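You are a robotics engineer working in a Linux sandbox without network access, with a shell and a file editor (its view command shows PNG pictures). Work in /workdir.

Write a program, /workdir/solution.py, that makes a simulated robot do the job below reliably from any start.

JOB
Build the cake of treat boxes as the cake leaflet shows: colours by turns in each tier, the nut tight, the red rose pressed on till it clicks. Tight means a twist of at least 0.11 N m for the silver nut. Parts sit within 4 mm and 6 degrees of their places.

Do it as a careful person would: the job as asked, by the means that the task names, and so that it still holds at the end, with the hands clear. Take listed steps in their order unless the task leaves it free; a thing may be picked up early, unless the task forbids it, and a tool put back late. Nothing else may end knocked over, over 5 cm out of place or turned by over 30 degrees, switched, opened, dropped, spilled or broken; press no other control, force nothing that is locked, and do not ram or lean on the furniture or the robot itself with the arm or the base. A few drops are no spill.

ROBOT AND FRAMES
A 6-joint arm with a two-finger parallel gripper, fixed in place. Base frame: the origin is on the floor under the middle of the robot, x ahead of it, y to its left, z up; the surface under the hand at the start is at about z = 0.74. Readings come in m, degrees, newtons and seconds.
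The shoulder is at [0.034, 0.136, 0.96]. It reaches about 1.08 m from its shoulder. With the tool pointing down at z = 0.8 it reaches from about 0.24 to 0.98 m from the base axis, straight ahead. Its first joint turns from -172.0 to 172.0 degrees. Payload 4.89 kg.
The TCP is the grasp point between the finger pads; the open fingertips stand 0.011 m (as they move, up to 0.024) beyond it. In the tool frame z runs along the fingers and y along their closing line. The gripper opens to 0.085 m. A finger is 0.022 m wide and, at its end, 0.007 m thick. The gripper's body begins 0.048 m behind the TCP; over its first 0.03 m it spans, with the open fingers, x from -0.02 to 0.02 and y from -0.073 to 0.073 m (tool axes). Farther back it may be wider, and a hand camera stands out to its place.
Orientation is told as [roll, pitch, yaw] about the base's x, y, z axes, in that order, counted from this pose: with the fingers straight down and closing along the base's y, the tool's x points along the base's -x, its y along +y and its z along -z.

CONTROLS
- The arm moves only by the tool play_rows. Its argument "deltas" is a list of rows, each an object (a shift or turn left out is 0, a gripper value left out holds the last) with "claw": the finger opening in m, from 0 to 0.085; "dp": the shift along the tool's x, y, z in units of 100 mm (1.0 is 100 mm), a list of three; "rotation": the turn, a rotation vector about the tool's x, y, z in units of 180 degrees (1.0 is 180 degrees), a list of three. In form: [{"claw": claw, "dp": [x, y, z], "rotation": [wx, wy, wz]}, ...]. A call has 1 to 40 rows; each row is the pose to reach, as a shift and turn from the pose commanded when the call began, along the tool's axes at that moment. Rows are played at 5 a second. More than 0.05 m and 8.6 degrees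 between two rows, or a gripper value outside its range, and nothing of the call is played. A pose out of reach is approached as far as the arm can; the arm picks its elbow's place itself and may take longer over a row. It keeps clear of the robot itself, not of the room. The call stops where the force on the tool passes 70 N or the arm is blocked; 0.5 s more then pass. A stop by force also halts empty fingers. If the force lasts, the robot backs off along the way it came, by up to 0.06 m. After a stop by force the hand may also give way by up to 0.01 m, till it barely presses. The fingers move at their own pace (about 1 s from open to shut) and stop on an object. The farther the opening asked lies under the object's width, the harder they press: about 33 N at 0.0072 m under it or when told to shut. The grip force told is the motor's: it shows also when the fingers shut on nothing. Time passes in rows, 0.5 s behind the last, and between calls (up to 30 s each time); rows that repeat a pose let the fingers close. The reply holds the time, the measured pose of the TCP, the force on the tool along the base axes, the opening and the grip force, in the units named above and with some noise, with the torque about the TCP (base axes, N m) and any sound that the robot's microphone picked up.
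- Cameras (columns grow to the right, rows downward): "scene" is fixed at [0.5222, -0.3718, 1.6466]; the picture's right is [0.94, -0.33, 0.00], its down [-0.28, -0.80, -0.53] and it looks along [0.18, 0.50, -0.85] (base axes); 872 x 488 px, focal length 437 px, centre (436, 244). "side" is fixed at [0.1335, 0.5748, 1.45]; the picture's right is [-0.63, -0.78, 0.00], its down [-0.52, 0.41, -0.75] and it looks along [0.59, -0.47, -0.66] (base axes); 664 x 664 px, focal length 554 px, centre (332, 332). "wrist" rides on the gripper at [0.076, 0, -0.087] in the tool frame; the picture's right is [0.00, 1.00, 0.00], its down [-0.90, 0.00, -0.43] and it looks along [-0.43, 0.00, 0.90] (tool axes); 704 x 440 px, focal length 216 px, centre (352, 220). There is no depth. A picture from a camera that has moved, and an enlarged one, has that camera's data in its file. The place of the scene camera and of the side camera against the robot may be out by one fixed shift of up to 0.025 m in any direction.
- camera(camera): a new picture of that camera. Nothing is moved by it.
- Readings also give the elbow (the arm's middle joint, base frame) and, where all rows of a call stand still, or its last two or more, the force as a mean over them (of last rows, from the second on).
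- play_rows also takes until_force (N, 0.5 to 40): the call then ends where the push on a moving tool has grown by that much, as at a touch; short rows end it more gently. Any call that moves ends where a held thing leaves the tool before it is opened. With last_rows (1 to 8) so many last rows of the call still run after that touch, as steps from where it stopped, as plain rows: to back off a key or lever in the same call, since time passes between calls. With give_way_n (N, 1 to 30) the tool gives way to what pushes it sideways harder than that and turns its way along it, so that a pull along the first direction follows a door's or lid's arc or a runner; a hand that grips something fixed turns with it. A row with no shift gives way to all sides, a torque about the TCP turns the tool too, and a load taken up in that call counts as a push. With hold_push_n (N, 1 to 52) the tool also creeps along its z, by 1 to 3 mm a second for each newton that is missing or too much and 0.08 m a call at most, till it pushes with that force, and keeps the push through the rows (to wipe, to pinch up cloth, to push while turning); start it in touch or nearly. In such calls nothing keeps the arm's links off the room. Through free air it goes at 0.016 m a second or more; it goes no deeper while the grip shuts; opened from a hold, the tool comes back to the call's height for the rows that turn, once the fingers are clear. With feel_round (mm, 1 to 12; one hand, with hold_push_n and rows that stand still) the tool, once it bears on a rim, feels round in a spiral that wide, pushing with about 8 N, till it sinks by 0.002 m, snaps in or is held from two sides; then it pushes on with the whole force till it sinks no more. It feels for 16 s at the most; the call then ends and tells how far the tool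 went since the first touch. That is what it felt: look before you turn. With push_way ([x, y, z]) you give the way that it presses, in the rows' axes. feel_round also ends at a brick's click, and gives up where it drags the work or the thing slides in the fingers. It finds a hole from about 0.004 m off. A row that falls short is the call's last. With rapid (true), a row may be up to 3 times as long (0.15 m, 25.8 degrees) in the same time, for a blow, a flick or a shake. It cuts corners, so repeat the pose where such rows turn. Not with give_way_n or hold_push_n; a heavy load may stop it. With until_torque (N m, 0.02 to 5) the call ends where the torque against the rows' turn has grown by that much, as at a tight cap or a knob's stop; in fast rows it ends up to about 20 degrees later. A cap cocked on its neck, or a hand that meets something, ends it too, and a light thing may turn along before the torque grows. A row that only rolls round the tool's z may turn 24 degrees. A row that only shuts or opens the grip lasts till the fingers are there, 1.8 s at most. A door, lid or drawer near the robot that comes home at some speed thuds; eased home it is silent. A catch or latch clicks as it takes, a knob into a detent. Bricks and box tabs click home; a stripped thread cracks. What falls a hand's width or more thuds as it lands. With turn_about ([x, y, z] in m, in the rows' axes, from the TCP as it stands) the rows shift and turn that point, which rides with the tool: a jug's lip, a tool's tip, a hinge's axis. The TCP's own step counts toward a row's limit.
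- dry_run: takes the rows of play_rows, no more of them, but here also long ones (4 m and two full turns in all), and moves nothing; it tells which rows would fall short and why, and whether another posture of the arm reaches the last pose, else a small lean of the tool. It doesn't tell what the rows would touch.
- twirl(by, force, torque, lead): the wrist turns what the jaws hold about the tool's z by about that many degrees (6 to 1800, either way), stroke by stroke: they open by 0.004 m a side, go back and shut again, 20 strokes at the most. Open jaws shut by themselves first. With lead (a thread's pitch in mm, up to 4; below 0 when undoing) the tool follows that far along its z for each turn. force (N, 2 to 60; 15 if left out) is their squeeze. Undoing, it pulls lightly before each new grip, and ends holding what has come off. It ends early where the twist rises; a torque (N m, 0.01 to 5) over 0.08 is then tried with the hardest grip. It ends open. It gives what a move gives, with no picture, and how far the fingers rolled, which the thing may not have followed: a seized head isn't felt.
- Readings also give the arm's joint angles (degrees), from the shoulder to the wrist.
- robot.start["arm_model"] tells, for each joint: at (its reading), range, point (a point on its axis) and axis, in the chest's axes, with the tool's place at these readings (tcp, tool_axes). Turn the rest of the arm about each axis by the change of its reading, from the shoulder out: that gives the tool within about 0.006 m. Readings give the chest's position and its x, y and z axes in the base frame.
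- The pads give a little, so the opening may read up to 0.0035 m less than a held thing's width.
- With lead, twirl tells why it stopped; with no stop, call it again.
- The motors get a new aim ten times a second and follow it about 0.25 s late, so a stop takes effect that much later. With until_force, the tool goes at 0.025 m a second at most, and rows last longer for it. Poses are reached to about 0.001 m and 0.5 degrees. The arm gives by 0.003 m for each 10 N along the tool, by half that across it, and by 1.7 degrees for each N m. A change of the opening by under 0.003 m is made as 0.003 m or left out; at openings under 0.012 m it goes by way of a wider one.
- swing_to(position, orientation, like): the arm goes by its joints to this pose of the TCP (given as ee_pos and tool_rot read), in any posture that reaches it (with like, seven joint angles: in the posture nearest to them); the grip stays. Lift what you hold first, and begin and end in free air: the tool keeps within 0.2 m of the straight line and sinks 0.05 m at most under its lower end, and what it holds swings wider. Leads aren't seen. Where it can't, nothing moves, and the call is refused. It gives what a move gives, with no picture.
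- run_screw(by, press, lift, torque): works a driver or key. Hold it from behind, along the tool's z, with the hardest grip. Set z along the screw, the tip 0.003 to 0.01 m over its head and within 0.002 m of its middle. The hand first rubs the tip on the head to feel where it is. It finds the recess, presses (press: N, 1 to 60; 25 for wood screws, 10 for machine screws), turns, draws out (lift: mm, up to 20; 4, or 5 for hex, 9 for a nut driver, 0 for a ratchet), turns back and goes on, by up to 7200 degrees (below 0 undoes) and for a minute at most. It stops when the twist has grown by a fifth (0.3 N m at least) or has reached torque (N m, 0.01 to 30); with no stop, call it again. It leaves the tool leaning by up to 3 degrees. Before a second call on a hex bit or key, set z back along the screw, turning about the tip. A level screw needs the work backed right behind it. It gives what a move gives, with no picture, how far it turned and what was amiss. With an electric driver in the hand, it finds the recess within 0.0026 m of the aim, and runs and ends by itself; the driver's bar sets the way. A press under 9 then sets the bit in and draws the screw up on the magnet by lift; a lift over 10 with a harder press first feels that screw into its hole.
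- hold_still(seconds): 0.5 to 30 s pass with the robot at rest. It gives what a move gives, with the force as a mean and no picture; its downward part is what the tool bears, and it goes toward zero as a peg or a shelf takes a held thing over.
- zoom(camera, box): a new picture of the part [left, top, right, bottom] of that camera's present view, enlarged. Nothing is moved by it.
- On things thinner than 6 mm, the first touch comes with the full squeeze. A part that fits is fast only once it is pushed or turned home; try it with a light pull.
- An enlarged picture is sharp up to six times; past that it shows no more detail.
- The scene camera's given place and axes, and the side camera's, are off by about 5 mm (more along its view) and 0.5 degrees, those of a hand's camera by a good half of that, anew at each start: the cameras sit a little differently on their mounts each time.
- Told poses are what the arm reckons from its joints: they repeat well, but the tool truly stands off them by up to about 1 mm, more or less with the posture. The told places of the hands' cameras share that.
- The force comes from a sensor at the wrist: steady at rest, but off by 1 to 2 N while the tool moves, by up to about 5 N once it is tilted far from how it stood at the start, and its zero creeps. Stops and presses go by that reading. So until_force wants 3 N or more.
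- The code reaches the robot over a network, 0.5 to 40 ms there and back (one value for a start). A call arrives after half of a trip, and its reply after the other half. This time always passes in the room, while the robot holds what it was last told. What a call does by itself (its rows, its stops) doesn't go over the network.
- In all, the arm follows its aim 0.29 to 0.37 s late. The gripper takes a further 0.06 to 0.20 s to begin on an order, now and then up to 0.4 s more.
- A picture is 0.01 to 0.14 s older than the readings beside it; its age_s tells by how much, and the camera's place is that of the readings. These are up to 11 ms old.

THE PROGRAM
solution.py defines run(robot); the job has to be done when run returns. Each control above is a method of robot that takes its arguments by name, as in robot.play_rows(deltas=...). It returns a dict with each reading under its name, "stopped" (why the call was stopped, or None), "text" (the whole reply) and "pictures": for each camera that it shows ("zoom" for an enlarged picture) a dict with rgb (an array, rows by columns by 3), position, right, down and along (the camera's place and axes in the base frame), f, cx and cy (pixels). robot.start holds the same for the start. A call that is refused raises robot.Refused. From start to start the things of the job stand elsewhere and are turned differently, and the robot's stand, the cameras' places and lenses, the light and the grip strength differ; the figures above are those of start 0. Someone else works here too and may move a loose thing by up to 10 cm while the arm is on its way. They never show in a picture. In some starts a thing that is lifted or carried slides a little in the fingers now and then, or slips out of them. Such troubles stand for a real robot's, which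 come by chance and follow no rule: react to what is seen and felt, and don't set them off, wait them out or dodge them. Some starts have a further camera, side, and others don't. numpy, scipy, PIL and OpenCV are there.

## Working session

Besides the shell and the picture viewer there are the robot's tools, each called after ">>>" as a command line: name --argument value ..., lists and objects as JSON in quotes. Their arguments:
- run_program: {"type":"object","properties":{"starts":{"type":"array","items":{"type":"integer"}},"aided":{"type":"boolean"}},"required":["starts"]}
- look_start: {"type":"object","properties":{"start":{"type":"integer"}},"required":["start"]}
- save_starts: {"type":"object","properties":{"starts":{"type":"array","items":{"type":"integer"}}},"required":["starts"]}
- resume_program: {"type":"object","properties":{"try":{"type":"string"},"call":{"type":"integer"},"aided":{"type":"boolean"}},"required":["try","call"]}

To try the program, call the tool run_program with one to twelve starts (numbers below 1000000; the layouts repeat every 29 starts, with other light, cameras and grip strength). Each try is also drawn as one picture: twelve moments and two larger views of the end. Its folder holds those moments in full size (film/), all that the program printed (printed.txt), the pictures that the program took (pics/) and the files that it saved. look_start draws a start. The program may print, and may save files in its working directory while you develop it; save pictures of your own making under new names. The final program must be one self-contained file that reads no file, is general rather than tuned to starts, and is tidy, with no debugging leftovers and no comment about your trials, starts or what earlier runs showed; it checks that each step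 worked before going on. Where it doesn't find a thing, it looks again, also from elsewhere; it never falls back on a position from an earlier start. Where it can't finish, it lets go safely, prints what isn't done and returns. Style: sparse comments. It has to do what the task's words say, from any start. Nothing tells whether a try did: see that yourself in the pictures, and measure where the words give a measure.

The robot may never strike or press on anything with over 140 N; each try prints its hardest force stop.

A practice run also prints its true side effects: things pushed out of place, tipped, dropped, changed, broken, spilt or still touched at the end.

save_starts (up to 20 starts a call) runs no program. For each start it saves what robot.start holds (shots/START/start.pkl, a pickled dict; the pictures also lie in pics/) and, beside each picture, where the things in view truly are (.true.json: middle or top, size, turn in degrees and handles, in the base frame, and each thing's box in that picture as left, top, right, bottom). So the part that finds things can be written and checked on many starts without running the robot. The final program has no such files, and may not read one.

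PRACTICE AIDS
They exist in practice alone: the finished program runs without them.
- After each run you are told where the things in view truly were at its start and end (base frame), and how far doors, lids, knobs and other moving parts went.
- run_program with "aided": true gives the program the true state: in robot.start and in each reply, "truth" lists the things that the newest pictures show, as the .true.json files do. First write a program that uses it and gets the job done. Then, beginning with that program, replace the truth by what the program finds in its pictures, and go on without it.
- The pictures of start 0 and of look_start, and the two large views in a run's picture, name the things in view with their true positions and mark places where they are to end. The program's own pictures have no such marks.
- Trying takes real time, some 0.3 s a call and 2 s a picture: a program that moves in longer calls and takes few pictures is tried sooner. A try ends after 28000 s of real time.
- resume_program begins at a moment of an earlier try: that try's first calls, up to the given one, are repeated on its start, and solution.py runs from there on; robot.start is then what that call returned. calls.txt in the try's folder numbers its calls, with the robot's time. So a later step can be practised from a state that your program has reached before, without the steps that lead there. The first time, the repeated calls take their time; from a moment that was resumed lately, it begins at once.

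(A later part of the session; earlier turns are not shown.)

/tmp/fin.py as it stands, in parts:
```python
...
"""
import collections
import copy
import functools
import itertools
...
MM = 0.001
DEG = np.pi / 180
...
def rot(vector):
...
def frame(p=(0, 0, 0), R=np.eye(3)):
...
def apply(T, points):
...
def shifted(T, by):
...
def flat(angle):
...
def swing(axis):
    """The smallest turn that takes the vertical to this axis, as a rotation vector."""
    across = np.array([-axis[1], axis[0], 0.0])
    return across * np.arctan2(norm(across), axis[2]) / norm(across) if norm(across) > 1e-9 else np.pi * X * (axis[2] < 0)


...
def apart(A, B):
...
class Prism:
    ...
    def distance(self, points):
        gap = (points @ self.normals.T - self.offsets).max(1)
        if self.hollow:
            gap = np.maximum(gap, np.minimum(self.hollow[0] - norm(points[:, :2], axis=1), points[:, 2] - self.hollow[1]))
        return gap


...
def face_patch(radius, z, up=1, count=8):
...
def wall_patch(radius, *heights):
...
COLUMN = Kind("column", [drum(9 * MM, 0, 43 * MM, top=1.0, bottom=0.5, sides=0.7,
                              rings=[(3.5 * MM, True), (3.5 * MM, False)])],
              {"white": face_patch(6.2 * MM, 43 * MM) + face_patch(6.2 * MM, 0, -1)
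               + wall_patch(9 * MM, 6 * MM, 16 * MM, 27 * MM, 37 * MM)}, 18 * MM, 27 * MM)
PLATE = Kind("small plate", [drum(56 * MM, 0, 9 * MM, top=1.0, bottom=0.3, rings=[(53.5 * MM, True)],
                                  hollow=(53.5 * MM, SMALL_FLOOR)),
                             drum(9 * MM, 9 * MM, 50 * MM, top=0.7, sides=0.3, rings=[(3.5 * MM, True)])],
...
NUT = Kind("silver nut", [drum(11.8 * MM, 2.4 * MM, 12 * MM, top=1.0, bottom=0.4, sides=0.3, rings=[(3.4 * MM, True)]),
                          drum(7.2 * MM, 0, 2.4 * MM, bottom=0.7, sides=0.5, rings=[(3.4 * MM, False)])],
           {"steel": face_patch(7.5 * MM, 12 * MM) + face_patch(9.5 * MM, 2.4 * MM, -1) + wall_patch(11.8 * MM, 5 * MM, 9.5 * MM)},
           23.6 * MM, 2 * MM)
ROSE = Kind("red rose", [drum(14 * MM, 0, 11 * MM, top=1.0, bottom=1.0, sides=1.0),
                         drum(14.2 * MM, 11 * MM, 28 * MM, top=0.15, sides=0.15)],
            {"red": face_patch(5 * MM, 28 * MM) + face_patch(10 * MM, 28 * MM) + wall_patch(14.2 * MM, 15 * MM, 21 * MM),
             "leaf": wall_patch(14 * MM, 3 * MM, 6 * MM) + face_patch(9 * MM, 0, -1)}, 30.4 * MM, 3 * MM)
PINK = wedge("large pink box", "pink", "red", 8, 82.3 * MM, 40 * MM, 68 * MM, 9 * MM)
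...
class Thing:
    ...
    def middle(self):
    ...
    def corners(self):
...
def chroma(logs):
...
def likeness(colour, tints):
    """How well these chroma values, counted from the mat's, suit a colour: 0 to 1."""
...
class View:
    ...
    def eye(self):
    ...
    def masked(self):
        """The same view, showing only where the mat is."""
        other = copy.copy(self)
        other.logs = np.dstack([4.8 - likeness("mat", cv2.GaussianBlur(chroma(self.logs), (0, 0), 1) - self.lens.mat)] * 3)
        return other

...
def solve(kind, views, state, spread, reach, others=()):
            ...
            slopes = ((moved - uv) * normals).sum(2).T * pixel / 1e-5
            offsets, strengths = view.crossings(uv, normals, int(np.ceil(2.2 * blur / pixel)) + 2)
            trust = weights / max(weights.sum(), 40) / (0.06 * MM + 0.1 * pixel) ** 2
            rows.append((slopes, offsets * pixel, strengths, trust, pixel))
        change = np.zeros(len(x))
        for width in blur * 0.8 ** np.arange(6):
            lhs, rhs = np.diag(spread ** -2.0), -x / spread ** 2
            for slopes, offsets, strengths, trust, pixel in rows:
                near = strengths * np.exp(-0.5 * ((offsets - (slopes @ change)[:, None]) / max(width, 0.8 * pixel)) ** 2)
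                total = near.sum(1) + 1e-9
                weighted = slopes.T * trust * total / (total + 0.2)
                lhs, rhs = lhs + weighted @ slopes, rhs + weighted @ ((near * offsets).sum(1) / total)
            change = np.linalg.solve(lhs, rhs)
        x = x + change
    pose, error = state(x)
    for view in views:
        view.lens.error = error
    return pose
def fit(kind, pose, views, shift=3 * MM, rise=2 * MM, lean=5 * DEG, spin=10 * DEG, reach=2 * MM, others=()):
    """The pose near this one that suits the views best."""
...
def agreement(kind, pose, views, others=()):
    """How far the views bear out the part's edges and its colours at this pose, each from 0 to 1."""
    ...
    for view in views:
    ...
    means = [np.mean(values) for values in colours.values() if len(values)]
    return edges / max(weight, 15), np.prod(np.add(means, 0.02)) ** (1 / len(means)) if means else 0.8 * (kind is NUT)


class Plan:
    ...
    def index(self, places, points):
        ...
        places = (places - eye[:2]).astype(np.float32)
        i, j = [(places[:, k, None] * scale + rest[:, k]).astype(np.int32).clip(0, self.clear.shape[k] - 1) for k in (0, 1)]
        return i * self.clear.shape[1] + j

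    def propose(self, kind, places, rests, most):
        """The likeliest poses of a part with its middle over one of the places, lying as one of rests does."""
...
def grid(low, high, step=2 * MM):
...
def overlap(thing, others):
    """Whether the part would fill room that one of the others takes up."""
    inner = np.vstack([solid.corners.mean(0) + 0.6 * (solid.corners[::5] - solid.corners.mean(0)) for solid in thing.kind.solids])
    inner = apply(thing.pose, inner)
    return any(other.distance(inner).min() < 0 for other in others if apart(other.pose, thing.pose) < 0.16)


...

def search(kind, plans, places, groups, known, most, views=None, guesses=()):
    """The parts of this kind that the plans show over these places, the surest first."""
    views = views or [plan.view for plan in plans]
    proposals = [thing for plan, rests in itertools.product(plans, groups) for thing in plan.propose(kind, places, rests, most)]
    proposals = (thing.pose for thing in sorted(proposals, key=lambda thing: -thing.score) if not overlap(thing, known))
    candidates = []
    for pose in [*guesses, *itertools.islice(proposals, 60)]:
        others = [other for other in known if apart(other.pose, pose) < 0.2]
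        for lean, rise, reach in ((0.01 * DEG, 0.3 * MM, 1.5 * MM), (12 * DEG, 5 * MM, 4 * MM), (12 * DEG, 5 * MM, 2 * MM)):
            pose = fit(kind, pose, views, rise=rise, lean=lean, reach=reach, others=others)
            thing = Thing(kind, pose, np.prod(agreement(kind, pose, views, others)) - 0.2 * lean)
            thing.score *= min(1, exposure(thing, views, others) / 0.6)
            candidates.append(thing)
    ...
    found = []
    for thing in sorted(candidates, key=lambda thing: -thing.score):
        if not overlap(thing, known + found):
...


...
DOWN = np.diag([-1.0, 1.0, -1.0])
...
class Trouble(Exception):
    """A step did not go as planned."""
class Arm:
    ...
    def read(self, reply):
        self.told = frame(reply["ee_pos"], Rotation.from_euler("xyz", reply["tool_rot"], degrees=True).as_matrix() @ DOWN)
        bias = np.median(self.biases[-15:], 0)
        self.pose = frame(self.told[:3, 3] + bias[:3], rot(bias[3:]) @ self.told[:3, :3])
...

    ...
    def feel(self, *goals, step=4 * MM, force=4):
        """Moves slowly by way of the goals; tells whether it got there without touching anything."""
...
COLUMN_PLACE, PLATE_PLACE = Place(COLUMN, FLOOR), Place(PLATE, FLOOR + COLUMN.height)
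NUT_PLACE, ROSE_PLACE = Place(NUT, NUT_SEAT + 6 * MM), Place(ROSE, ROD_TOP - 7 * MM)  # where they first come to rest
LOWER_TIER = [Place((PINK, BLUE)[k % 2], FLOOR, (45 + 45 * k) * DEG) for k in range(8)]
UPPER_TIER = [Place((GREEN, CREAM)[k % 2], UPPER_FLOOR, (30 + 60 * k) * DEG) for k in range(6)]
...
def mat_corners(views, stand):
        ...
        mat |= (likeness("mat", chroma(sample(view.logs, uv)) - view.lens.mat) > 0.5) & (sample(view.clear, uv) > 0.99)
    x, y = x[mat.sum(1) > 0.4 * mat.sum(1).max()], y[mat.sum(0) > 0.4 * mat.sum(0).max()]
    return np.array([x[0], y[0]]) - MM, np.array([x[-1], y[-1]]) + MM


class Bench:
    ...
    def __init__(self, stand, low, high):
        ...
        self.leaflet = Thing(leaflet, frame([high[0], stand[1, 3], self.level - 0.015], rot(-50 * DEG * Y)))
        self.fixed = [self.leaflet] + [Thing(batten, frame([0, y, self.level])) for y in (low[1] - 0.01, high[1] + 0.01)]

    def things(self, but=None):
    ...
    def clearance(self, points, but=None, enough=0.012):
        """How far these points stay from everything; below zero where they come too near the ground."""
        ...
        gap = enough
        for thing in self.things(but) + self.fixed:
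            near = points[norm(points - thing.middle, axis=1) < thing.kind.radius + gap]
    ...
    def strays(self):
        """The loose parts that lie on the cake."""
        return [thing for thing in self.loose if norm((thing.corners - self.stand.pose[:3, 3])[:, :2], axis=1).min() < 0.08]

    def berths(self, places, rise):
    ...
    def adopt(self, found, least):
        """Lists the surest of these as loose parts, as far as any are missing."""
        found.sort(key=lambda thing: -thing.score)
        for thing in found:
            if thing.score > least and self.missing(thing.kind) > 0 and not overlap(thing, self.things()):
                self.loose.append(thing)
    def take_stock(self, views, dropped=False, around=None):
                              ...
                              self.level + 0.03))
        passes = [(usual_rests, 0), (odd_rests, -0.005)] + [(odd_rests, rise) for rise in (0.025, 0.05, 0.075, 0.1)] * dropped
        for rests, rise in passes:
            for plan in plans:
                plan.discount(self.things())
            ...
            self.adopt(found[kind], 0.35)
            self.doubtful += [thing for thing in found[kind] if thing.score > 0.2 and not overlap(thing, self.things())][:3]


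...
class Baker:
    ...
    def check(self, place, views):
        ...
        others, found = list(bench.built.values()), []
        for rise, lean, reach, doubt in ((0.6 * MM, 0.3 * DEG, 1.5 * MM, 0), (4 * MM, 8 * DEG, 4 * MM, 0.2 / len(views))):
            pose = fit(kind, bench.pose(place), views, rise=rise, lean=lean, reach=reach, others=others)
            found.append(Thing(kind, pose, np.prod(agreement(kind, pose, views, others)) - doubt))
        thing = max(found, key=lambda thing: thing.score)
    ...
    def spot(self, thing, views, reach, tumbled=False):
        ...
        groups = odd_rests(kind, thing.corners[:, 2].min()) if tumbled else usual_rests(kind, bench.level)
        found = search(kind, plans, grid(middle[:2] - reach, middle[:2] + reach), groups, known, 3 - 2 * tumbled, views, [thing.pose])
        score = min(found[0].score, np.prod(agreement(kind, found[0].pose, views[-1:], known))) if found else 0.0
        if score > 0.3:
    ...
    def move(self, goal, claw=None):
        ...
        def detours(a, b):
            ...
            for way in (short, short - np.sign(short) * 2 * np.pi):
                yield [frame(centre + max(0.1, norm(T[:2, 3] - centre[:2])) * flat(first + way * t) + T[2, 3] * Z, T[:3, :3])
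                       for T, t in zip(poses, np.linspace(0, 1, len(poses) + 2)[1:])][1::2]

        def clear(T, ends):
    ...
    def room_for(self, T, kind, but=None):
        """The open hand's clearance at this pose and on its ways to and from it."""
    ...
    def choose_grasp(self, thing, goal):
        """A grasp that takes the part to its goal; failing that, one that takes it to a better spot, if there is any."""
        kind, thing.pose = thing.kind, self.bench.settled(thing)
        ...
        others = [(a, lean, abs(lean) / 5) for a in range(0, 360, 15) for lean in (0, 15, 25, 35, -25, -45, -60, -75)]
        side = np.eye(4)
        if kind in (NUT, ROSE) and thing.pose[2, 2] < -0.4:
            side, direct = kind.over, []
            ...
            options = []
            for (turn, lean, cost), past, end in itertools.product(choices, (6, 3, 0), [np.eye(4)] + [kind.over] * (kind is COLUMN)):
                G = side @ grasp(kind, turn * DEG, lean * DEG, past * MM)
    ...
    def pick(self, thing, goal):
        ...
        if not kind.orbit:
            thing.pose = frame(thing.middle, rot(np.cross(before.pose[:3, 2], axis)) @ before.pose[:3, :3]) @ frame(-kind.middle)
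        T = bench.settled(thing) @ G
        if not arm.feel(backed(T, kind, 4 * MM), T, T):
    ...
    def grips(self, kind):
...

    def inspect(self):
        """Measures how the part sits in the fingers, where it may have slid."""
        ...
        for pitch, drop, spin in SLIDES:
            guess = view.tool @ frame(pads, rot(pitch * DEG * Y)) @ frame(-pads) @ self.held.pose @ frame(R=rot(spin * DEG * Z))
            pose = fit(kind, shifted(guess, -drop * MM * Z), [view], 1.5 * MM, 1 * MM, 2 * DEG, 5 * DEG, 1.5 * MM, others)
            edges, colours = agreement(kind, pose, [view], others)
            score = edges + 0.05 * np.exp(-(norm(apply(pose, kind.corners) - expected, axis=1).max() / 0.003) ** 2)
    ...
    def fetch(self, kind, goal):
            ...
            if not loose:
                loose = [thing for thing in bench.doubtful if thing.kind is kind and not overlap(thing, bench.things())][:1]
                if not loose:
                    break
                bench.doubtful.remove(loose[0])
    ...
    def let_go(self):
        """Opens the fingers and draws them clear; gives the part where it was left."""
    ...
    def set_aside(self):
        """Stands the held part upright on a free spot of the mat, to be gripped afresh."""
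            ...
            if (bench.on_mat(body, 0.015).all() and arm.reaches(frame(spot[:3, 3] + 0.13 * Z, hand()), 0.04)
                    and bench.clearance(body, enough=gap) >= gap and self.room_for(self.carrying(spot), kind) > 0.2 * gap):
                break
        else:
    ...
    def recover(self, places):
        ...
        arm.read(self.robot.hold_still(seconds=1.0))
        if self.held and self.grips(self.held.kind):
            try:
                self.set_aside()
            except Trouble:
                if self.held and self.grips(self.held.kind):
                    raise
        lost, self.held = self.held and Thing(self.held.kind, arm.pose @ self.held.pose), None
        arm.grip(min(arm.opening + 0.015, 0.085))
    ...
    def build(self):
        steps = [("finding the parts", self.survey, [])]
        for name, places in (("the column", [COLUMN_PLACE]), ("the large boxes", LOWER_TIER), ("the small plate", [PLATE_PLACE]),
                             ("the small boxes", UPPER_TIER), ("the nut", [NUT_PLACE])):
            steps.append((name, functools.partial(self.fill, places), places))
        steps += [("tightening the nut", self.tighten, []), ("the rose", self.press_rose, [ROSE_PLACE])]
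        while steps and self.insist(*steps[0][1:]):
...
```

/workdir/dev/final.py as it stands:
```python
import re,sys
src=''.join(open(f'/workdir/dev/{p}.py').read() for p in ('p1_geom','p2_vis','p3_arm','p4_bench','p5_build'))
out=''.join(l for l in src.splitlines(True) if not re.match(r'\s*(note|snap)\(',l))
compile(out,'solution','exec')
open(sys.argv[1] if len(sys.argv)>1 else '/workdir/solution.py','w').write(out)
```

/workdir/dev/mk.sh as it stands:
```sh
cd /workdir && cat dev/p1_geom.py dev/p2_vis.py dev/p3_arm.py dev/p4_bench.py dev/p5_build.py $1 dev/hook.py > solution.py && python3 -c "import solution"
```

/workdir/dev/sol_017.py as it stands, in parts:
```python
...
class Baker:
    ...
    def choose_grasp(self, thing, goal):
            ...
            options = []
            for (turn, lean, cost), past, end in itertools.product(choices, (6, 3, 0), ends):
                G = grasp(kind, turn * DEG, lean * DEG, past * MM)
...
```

```bash
cd /workdir && cp -r dev dev_bak_c6 && python3 - <<'EOF'
def edit(name, pairs):
    p=f'/workdir/dev/{name}.py'; s=open(p).read()
    for a,b in pairs:
        assert s.count(a)==1,(name,a,s.count(a))
        s=s.replace(a,b)
    open(p,'w').write(s)
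edit('p1_geom',[
('''    return across * np.arctan2(norm(across), axis[2]) / norm(across) if norm(across) > 1e-9 else np.pi * X * (axis[2] < 0)
''','''    if norm(across) < 1e-9:
        return np.pi * X * (axis[2] < 0)
    return across * np.arctan2(norm(across), axis[2]) / norm(across)
'''),
('''            gap = np.maximum(gap, np.minimum(self.hollow[0] - norm(points[:, :2], axis=1), points[:, 2] - self.hollow[1]))
''','''            radius, floor = self.hollow
            gap = np.maximum(gap, np.minimum(radius - norm(points[:, :2], axis=1), points[:, 2] - floor))
'''),
('''face_patch(9.5 * MM, 2.4 * MM, -1) + wall_patch(11.8 * MM, 5 * MM, 9.5 * MM)},
           23.6 * MM, 2 * MM)''','''face_patch(9.5 * MM, 2.4 * MM, -1)
            + wall_patch(11.8 * MM, 5 * MM, 9.5 * MM)}, 23.6 * MM, 2 * MM)'''),
('''face_patch(10 * MM, 28 * MM) + wall_patch(14.2 * MM, 15 * MM, 21 * MM),''','''face_patch(10 * MM, 28 * MM)
             + wall_patch(14.2 * MM, 15 * MM, 21 * MM),'''),
('''rings=[(53.5 * MM, True)],
                                  hollow=''','''rings=[(53.5 * MM, True)],
                                  hollow='''),
])
edit('p2_vis',[
('''        other.logs = np.dstack([4.8 - likeness("mat", cv2.GaussianBlur(chroma(self.logs), (0, 0), 1) - self.lens.mat)] * 3)
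''','''        tints = cv2.GaussianBlur(chroma(self.logs), (0, 0), 1) - self.lens.mat
        other.logs = np.dstack([4.8 - likeness("mat", tints)] * 3)
'''),
('''                near = strengths * np.exp(-0.5 * ((offsets - (slopes @ change)[:, None]) / max(width, 0.8 * pixel)) ** 2)
''','''                misses = offsets - (slopes @ change)[:, None]
                near = strengths * np.exp(-0.5 * (misses / max(width, 0.8 * pixel)) ** 2)
'''),
('''        i, j = [(places[:, k, None] * scale + rest[:, k]).astype(np.int32).clip(0, self.clear.shape[k] - 1) for k in (0, 1)]
''','''        i, j = [(places[:, k, None] * scale + rest[:, k]).astype(np.int32).clip(0, size - 1)
                for k, size in enumerate(self.clear.shape)]
'''),
('''    inner = np.vstack([solid.corners.mean(0) + 0.6 * (solid.corners[::5] - solid.corners.mean(0)) for solid in thing.kind.solids])
    inner = apply(thing.pose, inner)
''','''    inner = [0.4 * solid.corners.mean(0) + 0.6 * solid.corners[::5] for solid in thing.kind.solids]
    inner = apply(thing.pose, np.vstack(inner))
'''),
('''    proposals = [thing for plan, rests in itertools.product(plans, groups) for thing in plan.propose(kind, places, rests, most)]
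    proposals = (thing.pose for thing in sorted(proposals, key=lambda thing: -thing.score) if not overlap(thing, known))
''','''    proposals = [thing for plan in plans for rests in groups for thing in plan.propose(kind, places, rests, most)]
    proposals = (thing.pose for thing in surest_first(proposals) if not overlap(thing, known))
'''),
('''        for lean, rise, reach in ((0.01 * DEG, 0.3 * MM, 1.5 * MM), (12 * DEG, 5 * MM, 4 * MM), (12 * DEG, 5 * MM, 2 * MM)):
            pose = fit(kind, pose, views, rise=rise, lean=lean, reach=reach, others=others)
            thing = Thing(kind, pose, np.prod(agreement(kind, pose, views, others)) - 0.2 * lean)
''','''        for lean, rise, reach in ((0.01, 0.3, 1.5), (12, 5, 4), (12, 5, 2)):
            pose = fit(kind, pose, views, rise=rise * MM, lean=lean * DEG, reach=reach * MM, others=others)
            thing = Thing(kind, pose, np.prod(agreement(kind, pose, views, others)) - 0.2 * lean * DEG)
'''),
('''    for thing in sorted(candidates, key=lambda thing: -thing.score):''','''    for thing in surest_first(candidates):'''),
('''def search(kind,''','''def surest_first(things):
    return sorted(things, key=lambda thing: -thing.score)


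def search(kind,'''),
('''    return edges / max(weight, 15), np.prod(np.add(means, 0.02)) ** (1 / len(means)) if means else 0.8 * (kind is NUT)
''','''    suits = np.prod(np.add(means, 0.02)) ** (1 / len(means)) if means else 0.8 * (kind is NUT)
    return edges / max(weight, 15), suits
'''),
])
edit('p3_arm',[
('''        self.told = frame(reply["ee_pos"], Rotation.from_euler("xyz", reply["tool_rot"], degrees=True).as_matrix() @ DOWN)
''','''        turned = Rotation.from_euler("xyz", reply["tool_rot"], degrees=True)
        self.told = frame(reply["ee_pos"], turned.as_matrix() @ DOWN)
'''),
])
edit('p4_bench',[
('''        self.fixed = [self.leaflet] + [Thing(batten, frame([0, y, self.level])) for y in (low[1] - 0.01, high[1] + 0.01)]
''','''        self.battens = [Thing(batten, frame([0, y, self.level])) for y in (low[1] - 0.01, high[1] + 0.01)]
'''),
('self.things(but) + self.fixed:','self.things(but) + [self.leaflet] + self.battens:'),
('''        return [thing for thing in self.loose if norm((thing.corners - self.stand.pose[:3, 3])[:, :2], axis=1).min() < 0.08]
''','''        centre = self.stand.pose[:2, 3]
        return [thing for thing in self.loose if norm(thing.corners[:, :2] - centre, axis=1).min() < 0.08]
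'''),
('''        found.sort(key=lambda thing: -thing.score)
        for thing in found:
''','''        for thing in surest_first(found):
'''),
('''        passes = [(usual_rests, 0), (odd_rests, -0.005)] + [(odd_rests, rise) for rise in (0.025, 0.05, 0.075, 0.1)] * dropped
        for rests, rise in passes:
''','''        rises = (-0.005, 0.025, 0.05, 0.075, 0.1) if dropped else (-0.005,)
        for rests, rise in [(usual_rests, 0)] + [(odd_rests, rise) for rise in rises]:
'''),
('''            self.doubtful += [thing for thing in found[kind] if thing.score > 0.2 and not overlap(thing, self.things())][:3]
''','''            rest = [thing for thing in found[kind] if thing.score > 0.2 and not overlap(thing, self.things())]
            self.doubtful += surest_first(rest)[:3]
'''),
('''    x, y = x[mat.sum(1) > 0.4''','''    if not mat.any():
        raise Trouble("the mat is not to be seen")
    x, y = x[mat.sum(1) > 0.4'''),
])
edit('p5_build',[
('''        for rise, lean, reach, doubt in ((0.6 * MM, 0.3 * DEG, 1.5 * MM, 0), (4 * MM, 8 * DEG, 4 * MM, 0.2 / len(views))):
            pose = fit(kind, bench.pose(place), views, rise=rise, lean=lean, reach=reach, others=others)
''','''        for rise, lean, reach, doubt in ((0.6, 0.3, 1.5, 0), (4, 8, 4, 0.2 / len(views))):
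            pose = fit(kind, bench.pose(place), views, rise=rise * MM, lean=lean * DEG, reach=reach * MM, others=others)
'''),
('''        found = search(kind, plans, grid(middle[:2] - reach, middle[:2] + reach), groups, known, 3 - 2 * tumbled, views, [thing.pose])
''','''        places = grid(middle[:2] - reach, middle[:2] + reach)
        found = search(kind, plans, places, groups, known, 1 if tumbled else 3, views, [thing.pose])
'''),
('''                yield [frame(centre + max(0.1, norm(T[:2, 3] - centre[:2])) * flat(first + way * t) + T[2, 3] * Z, T[:3, :3])
                       for T, t in zip(poses, np.linspace(0, 1, len(poses) + 2)[1:])][1::2]
''','''                angles = np.linspace(first, first + way, len(poses) + 2)[1:]
                yield [frame(centre + max(0.1, apart(T, bench.stand.pose)) * flat(angle) + T[2, 3] * Z, T[:3, :3])
                       for T, angle in zip(poses, angles)][1::2]
'''),
('''"""A grasp that takes the part to its goal; failing that, one that takes it to a better spot, if there is any."""''',
 '''"""A grasp that takes the part to its goal or, failing that, to a better spot; and whether it is the first."""'''),
('''        side = np.eye(4)
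''','''        side, ends = np.eye(4), [np.eye(4)] + [kind.over] * (kind is COLUMN)
'''),
('''(6, 3, 0), [np.eye(4)] + [kind.over] * (kind is COLUMN)):''','''(6, 3, 0), ends):'''),
('''            thing.pose = frame(thing.middle, rot(np.cross(before.pose[:3, 2], axis)) @ before.pose[:3, :3]) @ frame(-kind.middle)
''','''            tipped = rot(np.cross(before.pose[:3, 2], axis)) @ before.pose[:3, :3]
            thing.pose = frame(thing.middle, tipped) @ frame(-kind.middle)
'''),
('''            guess = view.tool @ frame(pads, rot(pitch * DEG * Y)) @ frame(-pads) @ self.held.pose @ frame(R=rot(spin * DEG * Z))
            pose = fit(kind, shifted(guess, -drop * MM * Z), [view], 1.5 * MM, 1 * MM, 2 * DEG, 5 * DEG, 1.5 * MM, others)
''','''            slid = frame(pads, rot(pitch * DEG * Y)) @ frame(-pads) @ self.held.pose @ frame(R=rot(spin * DEG * Z))
            guess = shifted(view.tool @ slid, -drop * MM * Z)
            pose = fit(kind, guess, [view], 1.5 * MM, 1 * MM, 2 * DEG, 5 * DEG, 1.5 * MM, others)
'''),
('''                loose = [thing for thing in bench.doubtful if thing.kind is kind and not overlap(thing, bench.things())][:1]
''','''                loose = [thing for thing in bench.doubtful
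                         if thing.kind is kind and not overlap(thing, bench.things())][:1]
'''),
('''                    and bench.clearance(body, enough=gap) >= gap and self.room_for(''','''                    and bench.clearance(body, enough=gap) >= gap
                    and self.room_for('''),
('''        for name, places in (("the column", [COLUMN_PLACE]), ("the large boxes", LOWER_TIER), ("the small plate", [PLATE_PLACE]),
                             ("the small boxes", UPPER_TIER), ("the nut", [NUT_PLACE])):
''','''        for name, places in (("the column", [COLUMN_PLACE]), ("the large boxes", LOWER_TIER),
                             ("the small plate", [PLATE_PLACE]), ("the small boxes", UPPER_TIER),
                             ("the nut", [NUT_PLACE])):
'''),
('''        if self.held and self.grips(self.held.kind):
            try:
                self.set_aside()
            except Trouble:
                if self.held and self.grips(self.held.kind):
                    raise
''','''        if self.holding():
            try:
                self.set_aside()
            except Trouble:
                if self.holding():
                    raise
'''),
('''        if self.held and self.grips(self.held.kind):
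            self.set_aside()
        if self.bench:
''','''        """Puts down what is held, on whatever is below if need be, and takes the hand away."""
        arm = self.arm
        if self.holding():
            with contextlib.suppress(Trouble):
                self.set_aside()
        if self.holding():
            arm.feel(shifted(arm.pose, (self.bench.level - arm.pose[2, 3]) * Z))
            self.let_go()
        self.held = None
        if self.bench:
'''),
('''    def inspect(self):''','''    def holding(self):
        return self.held and self.grips(self.held.kind)

    def inspect(self):'''),
])
edit('p1_geom',[('import collections\n','import collections\nimport contextlib\n')])
EOF
python3 dev/final.py /tmp/fin.py; awk 'length>120{print FILENAME":"FNR": "length": "$0}' /tmp/fin.py; sh dev/mk.sh
```

```text
(no output)
```

>>> run_program --starts '[68,69,70,71,72,73,88,89]'

```text
start 68: the program ran to its end; ended at 887 s after 380 calls; force stops 0; side effects: none; picture: runs/022_start68/film.png
truly, at the start (base frame, m): cake column middle [0.649, 0.113, 0.771], turned 15.0 degrees; small cake plate middle [0.874, -0.257, 0.775], turned 53.0 degrees; large blue wedge box middle [0.878, 0.193, 0.777], turned -173.0 degrees; large pink wedge box middle [0.778, 0.188, 0.777], turned 59.0 degrees; large blue wedge box middle [0.674, 0.247, 0.777], turned 180.0 degrees; large pink wedge box middle [0.878, 0.284, 0.777], turned 176.0 degrees; large blue wedge box middle [0.774, 0.286, 0.777], turned -170.0 degrees; large pink wedge box middle [0.657, 0.339, 0.777], turned -82.0 degrees; large blue wedge box middle [0.878, 0.375, 0.777], turned 171.0 degrees; large pink wedge box middle [0.774, 0.377, 0.777], turned -177.0 degrees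; small green wedge box middle [0.74, -0.134, 0.772], turned -173.0 degrees; small cream wedge box middle [0.751, -0.229, 0.772], turned -80.0 degrees; small green wedge box middle [0.726, -0.305, 0.772], turned -110.0 degrees; small cream wedge box middle [0.648, -0.076, 0.772], turned -24.0 degrees; small green wedge box middle [0.585, -0.181, 0.772], turned -7.0 degrees; small cream wedge box middle [0.589, -0.292, 0.772], turned -79.0 degrees
truly, at the end (base frame, m): cake column middle [0.797, 0.03, 0.797], turned 8.0 degrees; small cake plate middle [0.797, 0.031, 0.844], turned 72.0 degrees; large blue wedge box middle [0.798, 0.076, 0.803], turned 90.0 degrees; large pink wedge box middle [0.83, 0.064, 0.803], turned 45.0 degrees; large blue wedge box middle [0.797, -0.016, 0.803], turned -90.0 degrees; large pink wedge box middle [0.764, 0.063, 0.803], turned 134.0 degrees; large blue wedge box middle [0.751, 0.031, 0.803], turned 180.0 degrees; large pink wedge box middle [0.764, -0.002, 0.803], turned -136.0 degrees; large blue wedge box middle [0.843, 0.03, 0.803], turned 0.0 degrees; large pink wedge box middle [0.83, -0.002, 0.803], turned -45.0 degrees; small green wedge box middle [0.824, 0.046, 0.844], turned 30.0 degrees; small cream wedge box middle [0.77, 0.015, 0.844], turned -150.0 degrees; small green wedge box middle [0.796, 0.0, 0.844], turned -91.0 degrees; small cream wedge box middle [0.797, 0.062, 0.844], turned 89.0 degrees; small green wedge box middle [0.77, 0.046, 0.844], turned 150.0 degrees; small cream wedge box middle [0.824, 0.015, 0.844], turned -31.0 degrees

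start 69: the program ran to its end; ended at 984 s after 421 calls; force stops 0; side effects: none; picture: runs/022_start69/film.png
truly, at the start (base frame, m): cake column middle [0.688, 0.409, 0.771], turned -163.0 degrees; small cake plate middle [0.889, -0.211, 0.775], turned -79.0 degrees; large blue wedge box middle [0.891, 0.234, 0.777], turned 36.0 degrees; large pink wedge box middle [0.774, 0.241, 0.777], turned 171.0 degrees; large blue wedge box middle [0.613, 0.218, 0.777], turned 177.0 degrees; large pink wedge box middle [0.878, 0.334, 0.777], turned 176.0 degrees; large blue wedge box middle [0.774, 0.336, 0.777], turned -170.0 degrees; large pink wedge box middle [0.615, 0.378, 0.777], turned 173.0 degrees; large blue wedge box middle [0.878, 0.425, 0.777], turned 171.0 degrees; large pink wedge box middle [0.774, 0.427, 0.777], turned -177.0 degrees; small green wedge box middle [0.721, -0.098, 0.772], turned 0.0 degrees; small cream wedge box middle [0.67, -0.191, 0.772], turned 64.0 degrees; small green wedge box middle [0.768, -0.26, 0.772], turned 129.0 degrees; small cream wedge box middle [0.655, -0.085, 0.772], turned 176.0 degrees; small green wedge box middle [0.575, -0.185, 0.769], turned 142.0 degrees; small cream wedge box middle [0.655, -0.276, 0.772], turned -103.0 degrees
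truly, at the end (base frame, m): cake column middle [0.797, 0.081, 0.797], turned 163.0 degrees; small cake plate middle [0.797, 0.08, 0.844], turned -61.0 degrees; large blue wedge box middle [0.797, 0.126, 0.803], turned 90.0 degrees; large pink wedge box middle [0.829, 0.112, 0.803], turned 45.0 degrees; large blue wedge box middle [0.75, 0.08, 0.803], turned 180.0 degrees; large pink wedge box middle [0.764, 0.048, 0.803], turned -135.0 degrees; large blue wedge box middle [0.796, 0.034, 0.803], turned -90.0 degrees; large pink wedge box middle [0.765, 0.113, 0.803], turned 135.0 degrees; large blue wedge box middle [0.842, 0.08, 0.803], turned 0.0 degrees; large pink wedge box middle [0.828, 0.047, 0.803], turned -45.0 degrees; small green wedge box middle [0.824, 0.095, 0.844], turned 31.0 degrees; small cream wedge box middle [0.77, 0.064, 0.844], turned -151.0 degrees; small green wedge box middle [0.77, 0.095, 0.844], turned 150.0 degrees; small cream wedge box middle [0.797, 0.11, 0.844], turned 90.0 degrees; small green wedge box middle [0.797, 0.048, 0.844], turned -90.0 degrees; small cream wedge box middle [0.823, 0.064, 0.844], turned -31.0 degrees

start 70: the program ran to its end; ended at 875 s after 382 calls; force stops 0; side effects: none; picture: runs/022_start70/film.png
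truly, at the start (base frame, m): cake column middle [0.446, 0.307, 0.771], turned -4.0 degrees; small cake plate middle [0.704, -0.102, 0.775], turned -90.0 degrees; large blue wedge box middle [0.728, 0.243, 0.777], turned -173.0 degrees; large pink wedge box middle [0.624, 0.241, 0.777], turned 171.0 degrees; large blue wedge box middle [0.52, 0.242, 0.777], turned -177.0 degrees; large pink wedge box middle [0.728, 0.333, 0.777], turned 176.0 degrees; large blue wedge box middle [0.624, 0.335, 0.777], turned -170.0 degrees; large pink wedge box middle [0.461, 0.397, 0.777], turned -75.0 degrees; large blue wedge box middle [0.763, 0.435, 0.777], turned 64.0 degrees; large pink wedge box middle [0.624, 0.426, 0.777], turned -177.0 degrees; small green wedge box middle [0.59, -0.085, 0.772], turned -173.0 degrees; small cream wedge box middle [0.634, -0.215, 0.772], turned -71.0 degrees; small green wedge box middle [0.681, -0.282, 0.772], turned -90.0 degrees; small cream wedge box middle [0.505, -0.085, 0.772], turned 176.0 degrees; small green wedge box middle [0.519, -0.156, 0.772], turned -85.0 degrees; small cream wedge box middle [0.522, -0.248, 0.772], turned 9.0 degrees
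truly, at the end (base frame, m): cake column middle [0.647, 0.08, 0.797], turned -27.0 degrees; small cake plate middle [0.647, 0.079, 0.844], turned -78.0 degrees; large blue wedge box middle [0.648, 0.126, 0.803], turned 91.0 degrees; large pink wedge box middle [0.68, 0.112, 0.803], turned 45.0 degrees; large blue wedge box middle [0.601, 0.079, 0.803], turned -180.0 degrees; large pink wedge box middle [0.616, 0.113, 0.803], turned 137.0 degrees; large blue wedge box middle [0.647, 0.034, 0.803], turned -91.0 degrees; large pink wedge box middle [0.615, 0.048, 0.803], turned -135.0 degrees; large blue wedge box middle [0.694, 0.079, 0.803], turned 0.0 degrees; large pink wedge box middle [0.679, 0.047, 0.803], turned -45.0 degrees; small green wedge box middle [0.673, 0.095, 0.844], turned 30.0 degrees; small cream wedge box middle [0.62, 0.064, 0.844], turned -150.0 degrees; small green wedge box middle [0.647, 0.048, 0.844], turned -90.0 degrees; small cream wedge box middle [0.647, 0.109, 0.844], turned 89.0 degrees; small green wedge box middle [0.62, 0.095, 0.844], turned 150.0 degrees; small cream wedge box middle [0.673, 0.064, 0.844], turned -30.0 degrees

start 71: the program ran to its end; ended at 1036 s after 442 calls; force stops 0; side effects: none; picture: runs/022_start71/film.png
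truly, at the start (base frame, m): cake column middle [0.563, 0.319, 0.749], turned 88.0 degrees; small cake plate middle [0.897, -0.244, 0.775], turned 111.0 degrees; large blue wedge box middle [0.878, 0.193, 0.777], turned -173.0 degrees; large pink wedge box middle [0.774, 0.191, 0.777], turned 171.0 degrees; large blue wedge box middle [0.61, 0.19, 0.777], turned -48.0 degrees; large pink wedge box middle [0.904, 0.284, 0.777], turned -1.0 degrees; large blue wedge box middle [0.774, 0.285, 0.777], turned -170.0 degrees; large pink wedge box middle [0.663, 0.308, 0.777], turned 35.0 degrees; large blue wedge box middle [0.878, 0.375, 0.777], turned 171.0 degrees; large pink wedge box middle [0.774, 0.376, 0.777], turned -177.0 degrees; small green wedge box middle [0.74, -0.135, 0.772], turned -173.0 degrees; small cream wedge box middle [0.74, -0.224, 0.772], turned 171.0 degrees; small green wedge box middle [0.74, -0.311, 0.772], turned -177.0 degrees; small cream wedge box middle [0.669, -0.166, 0.772], turned 2.0 degrees; small green wedge box middle [0.571, -0.221, 0.769], turned -147.0 degrees; small cream wedge box middle [0.677, -0.326, 0.772], turned 176.0 degrees
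truly, at the end (base frame, m): cake column middle [0.797, 0.03, 0.797], turned 85.0 degrees; small cake plate middle [0.797, 0.03, 0.844], turned 122.0 degrees; large blue wedge box middle [0.797, 0.076, 0.803], turned 90.0 degrees; large pink wedge box middle [0.829, 0.062, 0.803], turned 45.0 degrees; large blue wedge box middle [0.751, 0.03, 0.803], turned 180.0 degrees; large pink wedge box middle [0.764, -0.003, 0.803], turned -136.0 degrees; large blue wedge box middle [0.796, -0.016, 0.803], turned -90.0 degrees; large pink wedge box middle [0.764, 0.062, 0.803], turned 135.0 degrees; large blue wedge box middle [0.842, 0.03, 0.803], turned 0.0 degrees; large pink wedge box middle [0.829, -0.003, 0.803], turned -45.0 degrees; small green wedge box middle [0.824, 0.045, 0.844], turned 30.0 degrees; small cream wedge box middle [0.77, 0.014, 0.844], turned -150.0 degrees; small green wedge box middle [0.77, 0.045, 0.844], turned 149.0 degrees; small cream wedge box middle [0.796, 0.061, 0.844], turned 89.0 degrees; small green wedge box middle [0.797, -0.002, 0.844], turned -90.0 degrees; small cream wedge box middle [0.824, 0.014, 0.844], turned -31.0 degrees

start 72: the program ran to its end; ended at 960 s after 410 calls; force stops 0; side effects: none; picture: runs/022_start72/film.png
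truly, at the start (base frame, m): cake column middle [0.595, 0.246, 0.771], turned -43.0 degrees; small cake plate middle [0.889, -0.134, 0.775], turned -119.0 degrees; large blue wedge box middle [0.878, 0.243, 0.777], turned -173.0 degrees; large pink wedge box middle [0.774, 0.241, 0.777], turned 171.0 degrees; large blue wedge box middle [0.67, 0.242, 0.777], turned -177.0 degrees; large pink wedge box middle [0.878, 0.333, 0.777], turned 176.0 degrees; large blue wedge box middle [0.774, 0.335, 0.777], turned -170.0 degrees; large pink wedge box middle [0.67, 0.329, 0.777], turned -100.0 degrees; large blue wedge box middle [0.878, 0.425, 0.777], turned 171.0 degrees; large pink wedge box middle [0.764, 0.444, 0.777], turned -63.0 degrees; small green wedge box middle [0.74, -0.085, 0.772], turned -173.0 degrees; small cream wedge box middle [0.74, -0.174, 0.772], turned 171.0 degrees; small green wedge box middle [0.77, -0.279, 0.772], turned 38.0 degrees; small cream wedge box middle [0.623, -0.045, 0.772], turned 51.0 degrees; small green wedge box middle [0.599, -0.205, 0.772], turned -16.0 degrees; small cream wedge box middle [0.601, -0.287, 0.772], turned 106.0 degrees
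truly, at the end (base frame, m): cake column middle [0.797, 0.08, 0.797], turned -53.0 degrees; small cake plate middle [0.797, 0.08, 0.844], turned -107.0 degrees; large blue wedge box middle [0.797, 0.126, 0.803], turned 90.0 degrees; large pink wedge box middle [0.829, 0.113, 0.803], turned 45.0 degrees; large blue wedge box middle [0.751, 0.081, 0.803], turned 180.0 degrees; large pink wedge box middle [0.764, 0.048, 0.803], turned -135.0 degrees; large blue wedge box middle [0.796, 0.034, 0.803], turned -90.0 degrees; large pink wedge box middle [0.765, 0.113, 0.803], turned 135.0 degrees; large blue wedge box middle [0.843, 0.081, 0.803], turned 1.0 degrees; large pink wedge box middle [0.829, 0.048, 0.803], turned -46.0 degrees; small green wedge box middle [0.824, 0.096, 0.844], turned 29.0 degrees; small cream wedge box middle [0.77, 0.065, 0.844], turned -150.0 degrees; small green wedge box middle [0.797, 0.049, 0.844], turned -90.0 degrees; small cream wedge box middle [0.797, 0.111, 0.844], turned 90.0 degrees; small green wedge box middle [0.771, 0.095, 0.844], turned 150.0 degrees; small cream wedge box middle [0.824, 0.065, 0.844], turned -30.0 degrees

start 73: the program ran to its end; ended at 922 s after 383 calls; force stops 0; side effects: none; picture: runs/022_start73/film.png
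truly, at the start (base frame, m): cake column middle [0.491, 0.084, 0.771], turned 109.0 degrees; small cake plate middle [0.761, -0.222, 0.775], turned 131.0 degrees; large blue wedge box middle [0.778, 0.143, 0.777], turned -173.0 degrees; large pink wedge box middle [0.674, 0.141, 0.777], turned 171.0 degrees; large blue wedge box middle [0.558, 0.183, 0.777], turned -167.0 degrees; large pink wedge box middle [0.807, 0.236, 0.777], turned 14.0 degrees; large blue wedge box middle [0.674, 0.236, 0.777], turned -170.0 degrees; large pink wedge box middle [0.556, 0.308, 0.777], turned -94.0 degrees; large blue wedge box middle [0.778, 0.325, 0.777], turned 171.0 degrees; large pink wedge box middle [0.674, 0.327, 0.777], turned -177.0 degrees; small green wedge box middle [0.606, -0.177, 0.772], turned -107.0 degrees; small cream wedge box middle [0.64, -0.273, 0.772], turned 171.0 degrees; small green wedge box middle [0.682, -0.348, 0.772], turned 81.0 degrees; small cream wedge box middle [0.49, -0.182, 0.772], turned -115.0 degrees; small green wedge box middle [0.473, -0.313, 0.768], turned 20.0 degrees; small cream wedge box middle [0.564, -0.371, 0.772], turned -47.0 degrees
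truly, at the end (base frame, m): cake column middle [0.697, -0.02, 0.797], turned 113.0 degrees; small cake plate middle [0.696, -0.02, 0.844], turned 150.0 degrees; large blue wedge box middle [0.697, 0.026, 0.803], turned 90.0 degrees; large pink wedge box middle [0.731, 0.013, 0.803], turned 45.0 degrees; large blue wedge box middle [0.651, -0.019, 0.803], turned 180.0 degrees; large pink wedge box middle [0.664, -0.052, 0.803], turned -135.0 degrees; large blue wedge box middle [0.697, -0.067, 0.803], turned -90.0 degrees; large pink wedge box middle [0.664, 0.013, 0.803], turned 135.0 degrees; large blue wedge box middle [0.743, -0.02, 0.803], turned 0.0 degrees; large pink wedge box middle [0.73, -0.052, 0.803], turned -45.0 degrees; small green wedge box middle [0.723, -0.005, 0.844], turned 30.0 degrees; small cream wedge box middle [0.669, -0.036, 0.844], turned -150.0 degrees; small green wedge box middle [0.669, -0.005, 0.844], turned 150.0 degrees; small cream wedge box middle [0.697, 0.011, 0.844], turned 90.0 degrees; small green wedge box middle [0.696, -0.051, 0.844], turned -90.0 degrees; small cream wedge box middle [0.723, -0.036, 0.844], turned -31.0 degrees

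start 88: the program ran to its end; ended at 925 s after 401 calls; force stops 0; side effects: none; picture: runs/022_start88/film.png
truly, at the start (base frame, m): cake column middle [0.544, 0.173, 0.771], turned -144.0 degrees; small cake plate middle [0.838, -0.211, 0.775], turned -159.0 degrees; large blue wedge box middle [0.828, 0.143, 0.777], turned -173.0 degrees; large pink wedge box middle [0.724, 0.141, 0.777], turned 171.0 degrees; large blue wedge box middle [0.62, 0.143, 0.777], turned -177.0 degrees; large pink wedge box middle [0.828, 0.234, 0.777], turned 176.0 degrees; large blue wedge box middle [0.724, 0.236, 0.777], turned -170.0 degrees; large pink wedge box middle [0.62, 0.235, 0.777], turned -173.0 degrees; large blue wedge box middle [0.765, 0.347, 0.777], turned -126.0 degrees; large pink wedge box middle [0.661, 0.336, 0.777], turned 60.0 degrees; small green wedge box middle [0.69, -0.184, 0.772], turned -173.0 degrees; small cream wedge box middle [0.69, -0.273, 0.772], turned 171.0 degrees; small green wedge box middle [0.766, -0.366, 0.772], turned 147.0 degrees; small cream wedge box middle [0.561, -0.197, 0.772], turned -67.0 degrees; small green wedge box middle [0.582, -0.276, 0.772], turned -45.0 degrees; small cream wedge box middle [0.605, -0.36, 0.772], turned -173.0 degrees
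truly, at the end (base frame, m): cake column middle [0.747, -0.019, 0.797], turned -160.0 degrees; small cake plate middle [0.747, -0.02, 0.844], turned -153.0 degrees; large blue wedge box middle [0.747, 0.026, 0.803], turned 89.0 degrees; large pink wedge box middle [0.779, 0.013, 0.803], turned 45.0 degrees; large blue wedge box middle [0.701, -0.019, 0.803], turned 180.0 degrees; large pink wedge box middle [0.715, -0.052, 0.803], turned -135.0 degrees; large blue wedge box middle [0.746, -0.065, 0.803], turned -90.0 degrees; large pink wedge box middle [0.715, 0.013, 0.803], turned 135.0 degrees; large blue wedge box middle [0.793, -0.019, 0.803], turned 1.0 degrees; large pink wedge box middle [0.779, -0.052, 0.803], turned -46.0 degrees; small green wedge box middle [0.774, -0.005, 0.844], turned 29.0 degrees; small cream wedge box middle [0.72, -0.036, 0.844], turned -151.0 degrees; small green wedge box middle [0.747, -0.05, 0.844], turned -90.0 degrees; small cream wedge box middle [0.746, 0.011, 0.844], turned 90.0 degrees; small green wedge box middle [0.719, -0.004, 0.844], turned 148.0 degrees; small cream wedge box middle [0.773, -0.034, 0.844], turned -31.0 degrees

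start 89: the program ran to its end; ended at 1021 s after 440 calls; force stops 0; side effects: none; picture: runs/022_start89/film.png
truly, at the start (base frame, m): cake column middle [0.465, 0.115, 0.771], turned -9.0 degrees; small cake plate middle [0.763, -0.225, 0.775], turned 80.0 degrees; large blue wedge box middle [0.728, 0.193, 0.777], turned -173.0 degrees; large pink wedge box middle [0.624, 0.191, 0.777], turned 171.0 degrees; large blue wedge box middle [0.454, 0.185, 0.777], turned 37.0 degrees; large pink wedge box middle [0.728, 0.284, 0.777], turned 176.0 degrees; large blue wedge box middle [0.624, 0.286, 0.777], turned -170.0 degrees; large pink wedge box middle [0.468, 0.29, 0.777], turned 70.0 degrees; large blue wedge box middle [0.769, 0.379, 0.777], turned 109.0 degrees; large pink wedge box middle [0.538, 0.385, 0.777], turned -5.0 degrees; small green wedge box middle [0.634, -0.108, 0.772], turned -71.0 degrees; small cream wedge box middle [0.59, -0.223, 0.772], turned 171.0 degrees; small green wedge box middle [0.629, -0.323, 0.772], turned -89.0 degrees; small cream wedge box middle [0.454, -0.13, 0.772], turned -111.0 degrees; small green wedge box middle [0.505, -0.222, 0.772], turned -170.0 degrees; small cream wedge box middle [0.506, -0.322, 0.772], turned -145.0 degrees
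truly, at the end (base frame, m): cake column middle [0.647, 0.031, 0.797], turned 17.0 degrees; small cake plate middle [0.647, 0.03, 0.844], turned 91.0 degrees; large blue wedge box middle [0.647, 0.076, 0.803], turned 90.0 degrees; large pink wedge box middle [0.679, 0.064, 0.803], turned 45.0 degrees; large blue wedge box middle [0.602, 0.03, 0.803], turned 179.0 degrees; large pink wedge box middle [0.614, 0.063, 0.803], turned 135.0 degrees; large blue wedge box middle [0.645, -0.016, 0.803], turned -91.0 degrees; large pink wedge box middle [0.614, -0.002, 0.803], turned -136.0 degrees; large blue wedge box middle [0.693, 0.032, 0.803], turned 1.0 degrees; large pink wedge box middle [0.68, -0.002, 0.803], turned -45.0 degrees; small green wedge box middle [0.674, 0.047, 0.844], turned 31.0 degrees; small cream wedge box middle [0.621, 0.015, 0.844], turned -150.0 degrees; small green wedge box middle [0.648, 0.0, 0.844], turned -91.0 degrees; small cream wedge box middle [0.646, 0.062, 0.844], turned 90.0 degrees; small green wedge box middle [0.619, 0.046, 0.844], turned 150.0 degrees; small cream wedge box middle [0.674, 0.016, 0.844], turned -31.0 degrees
```

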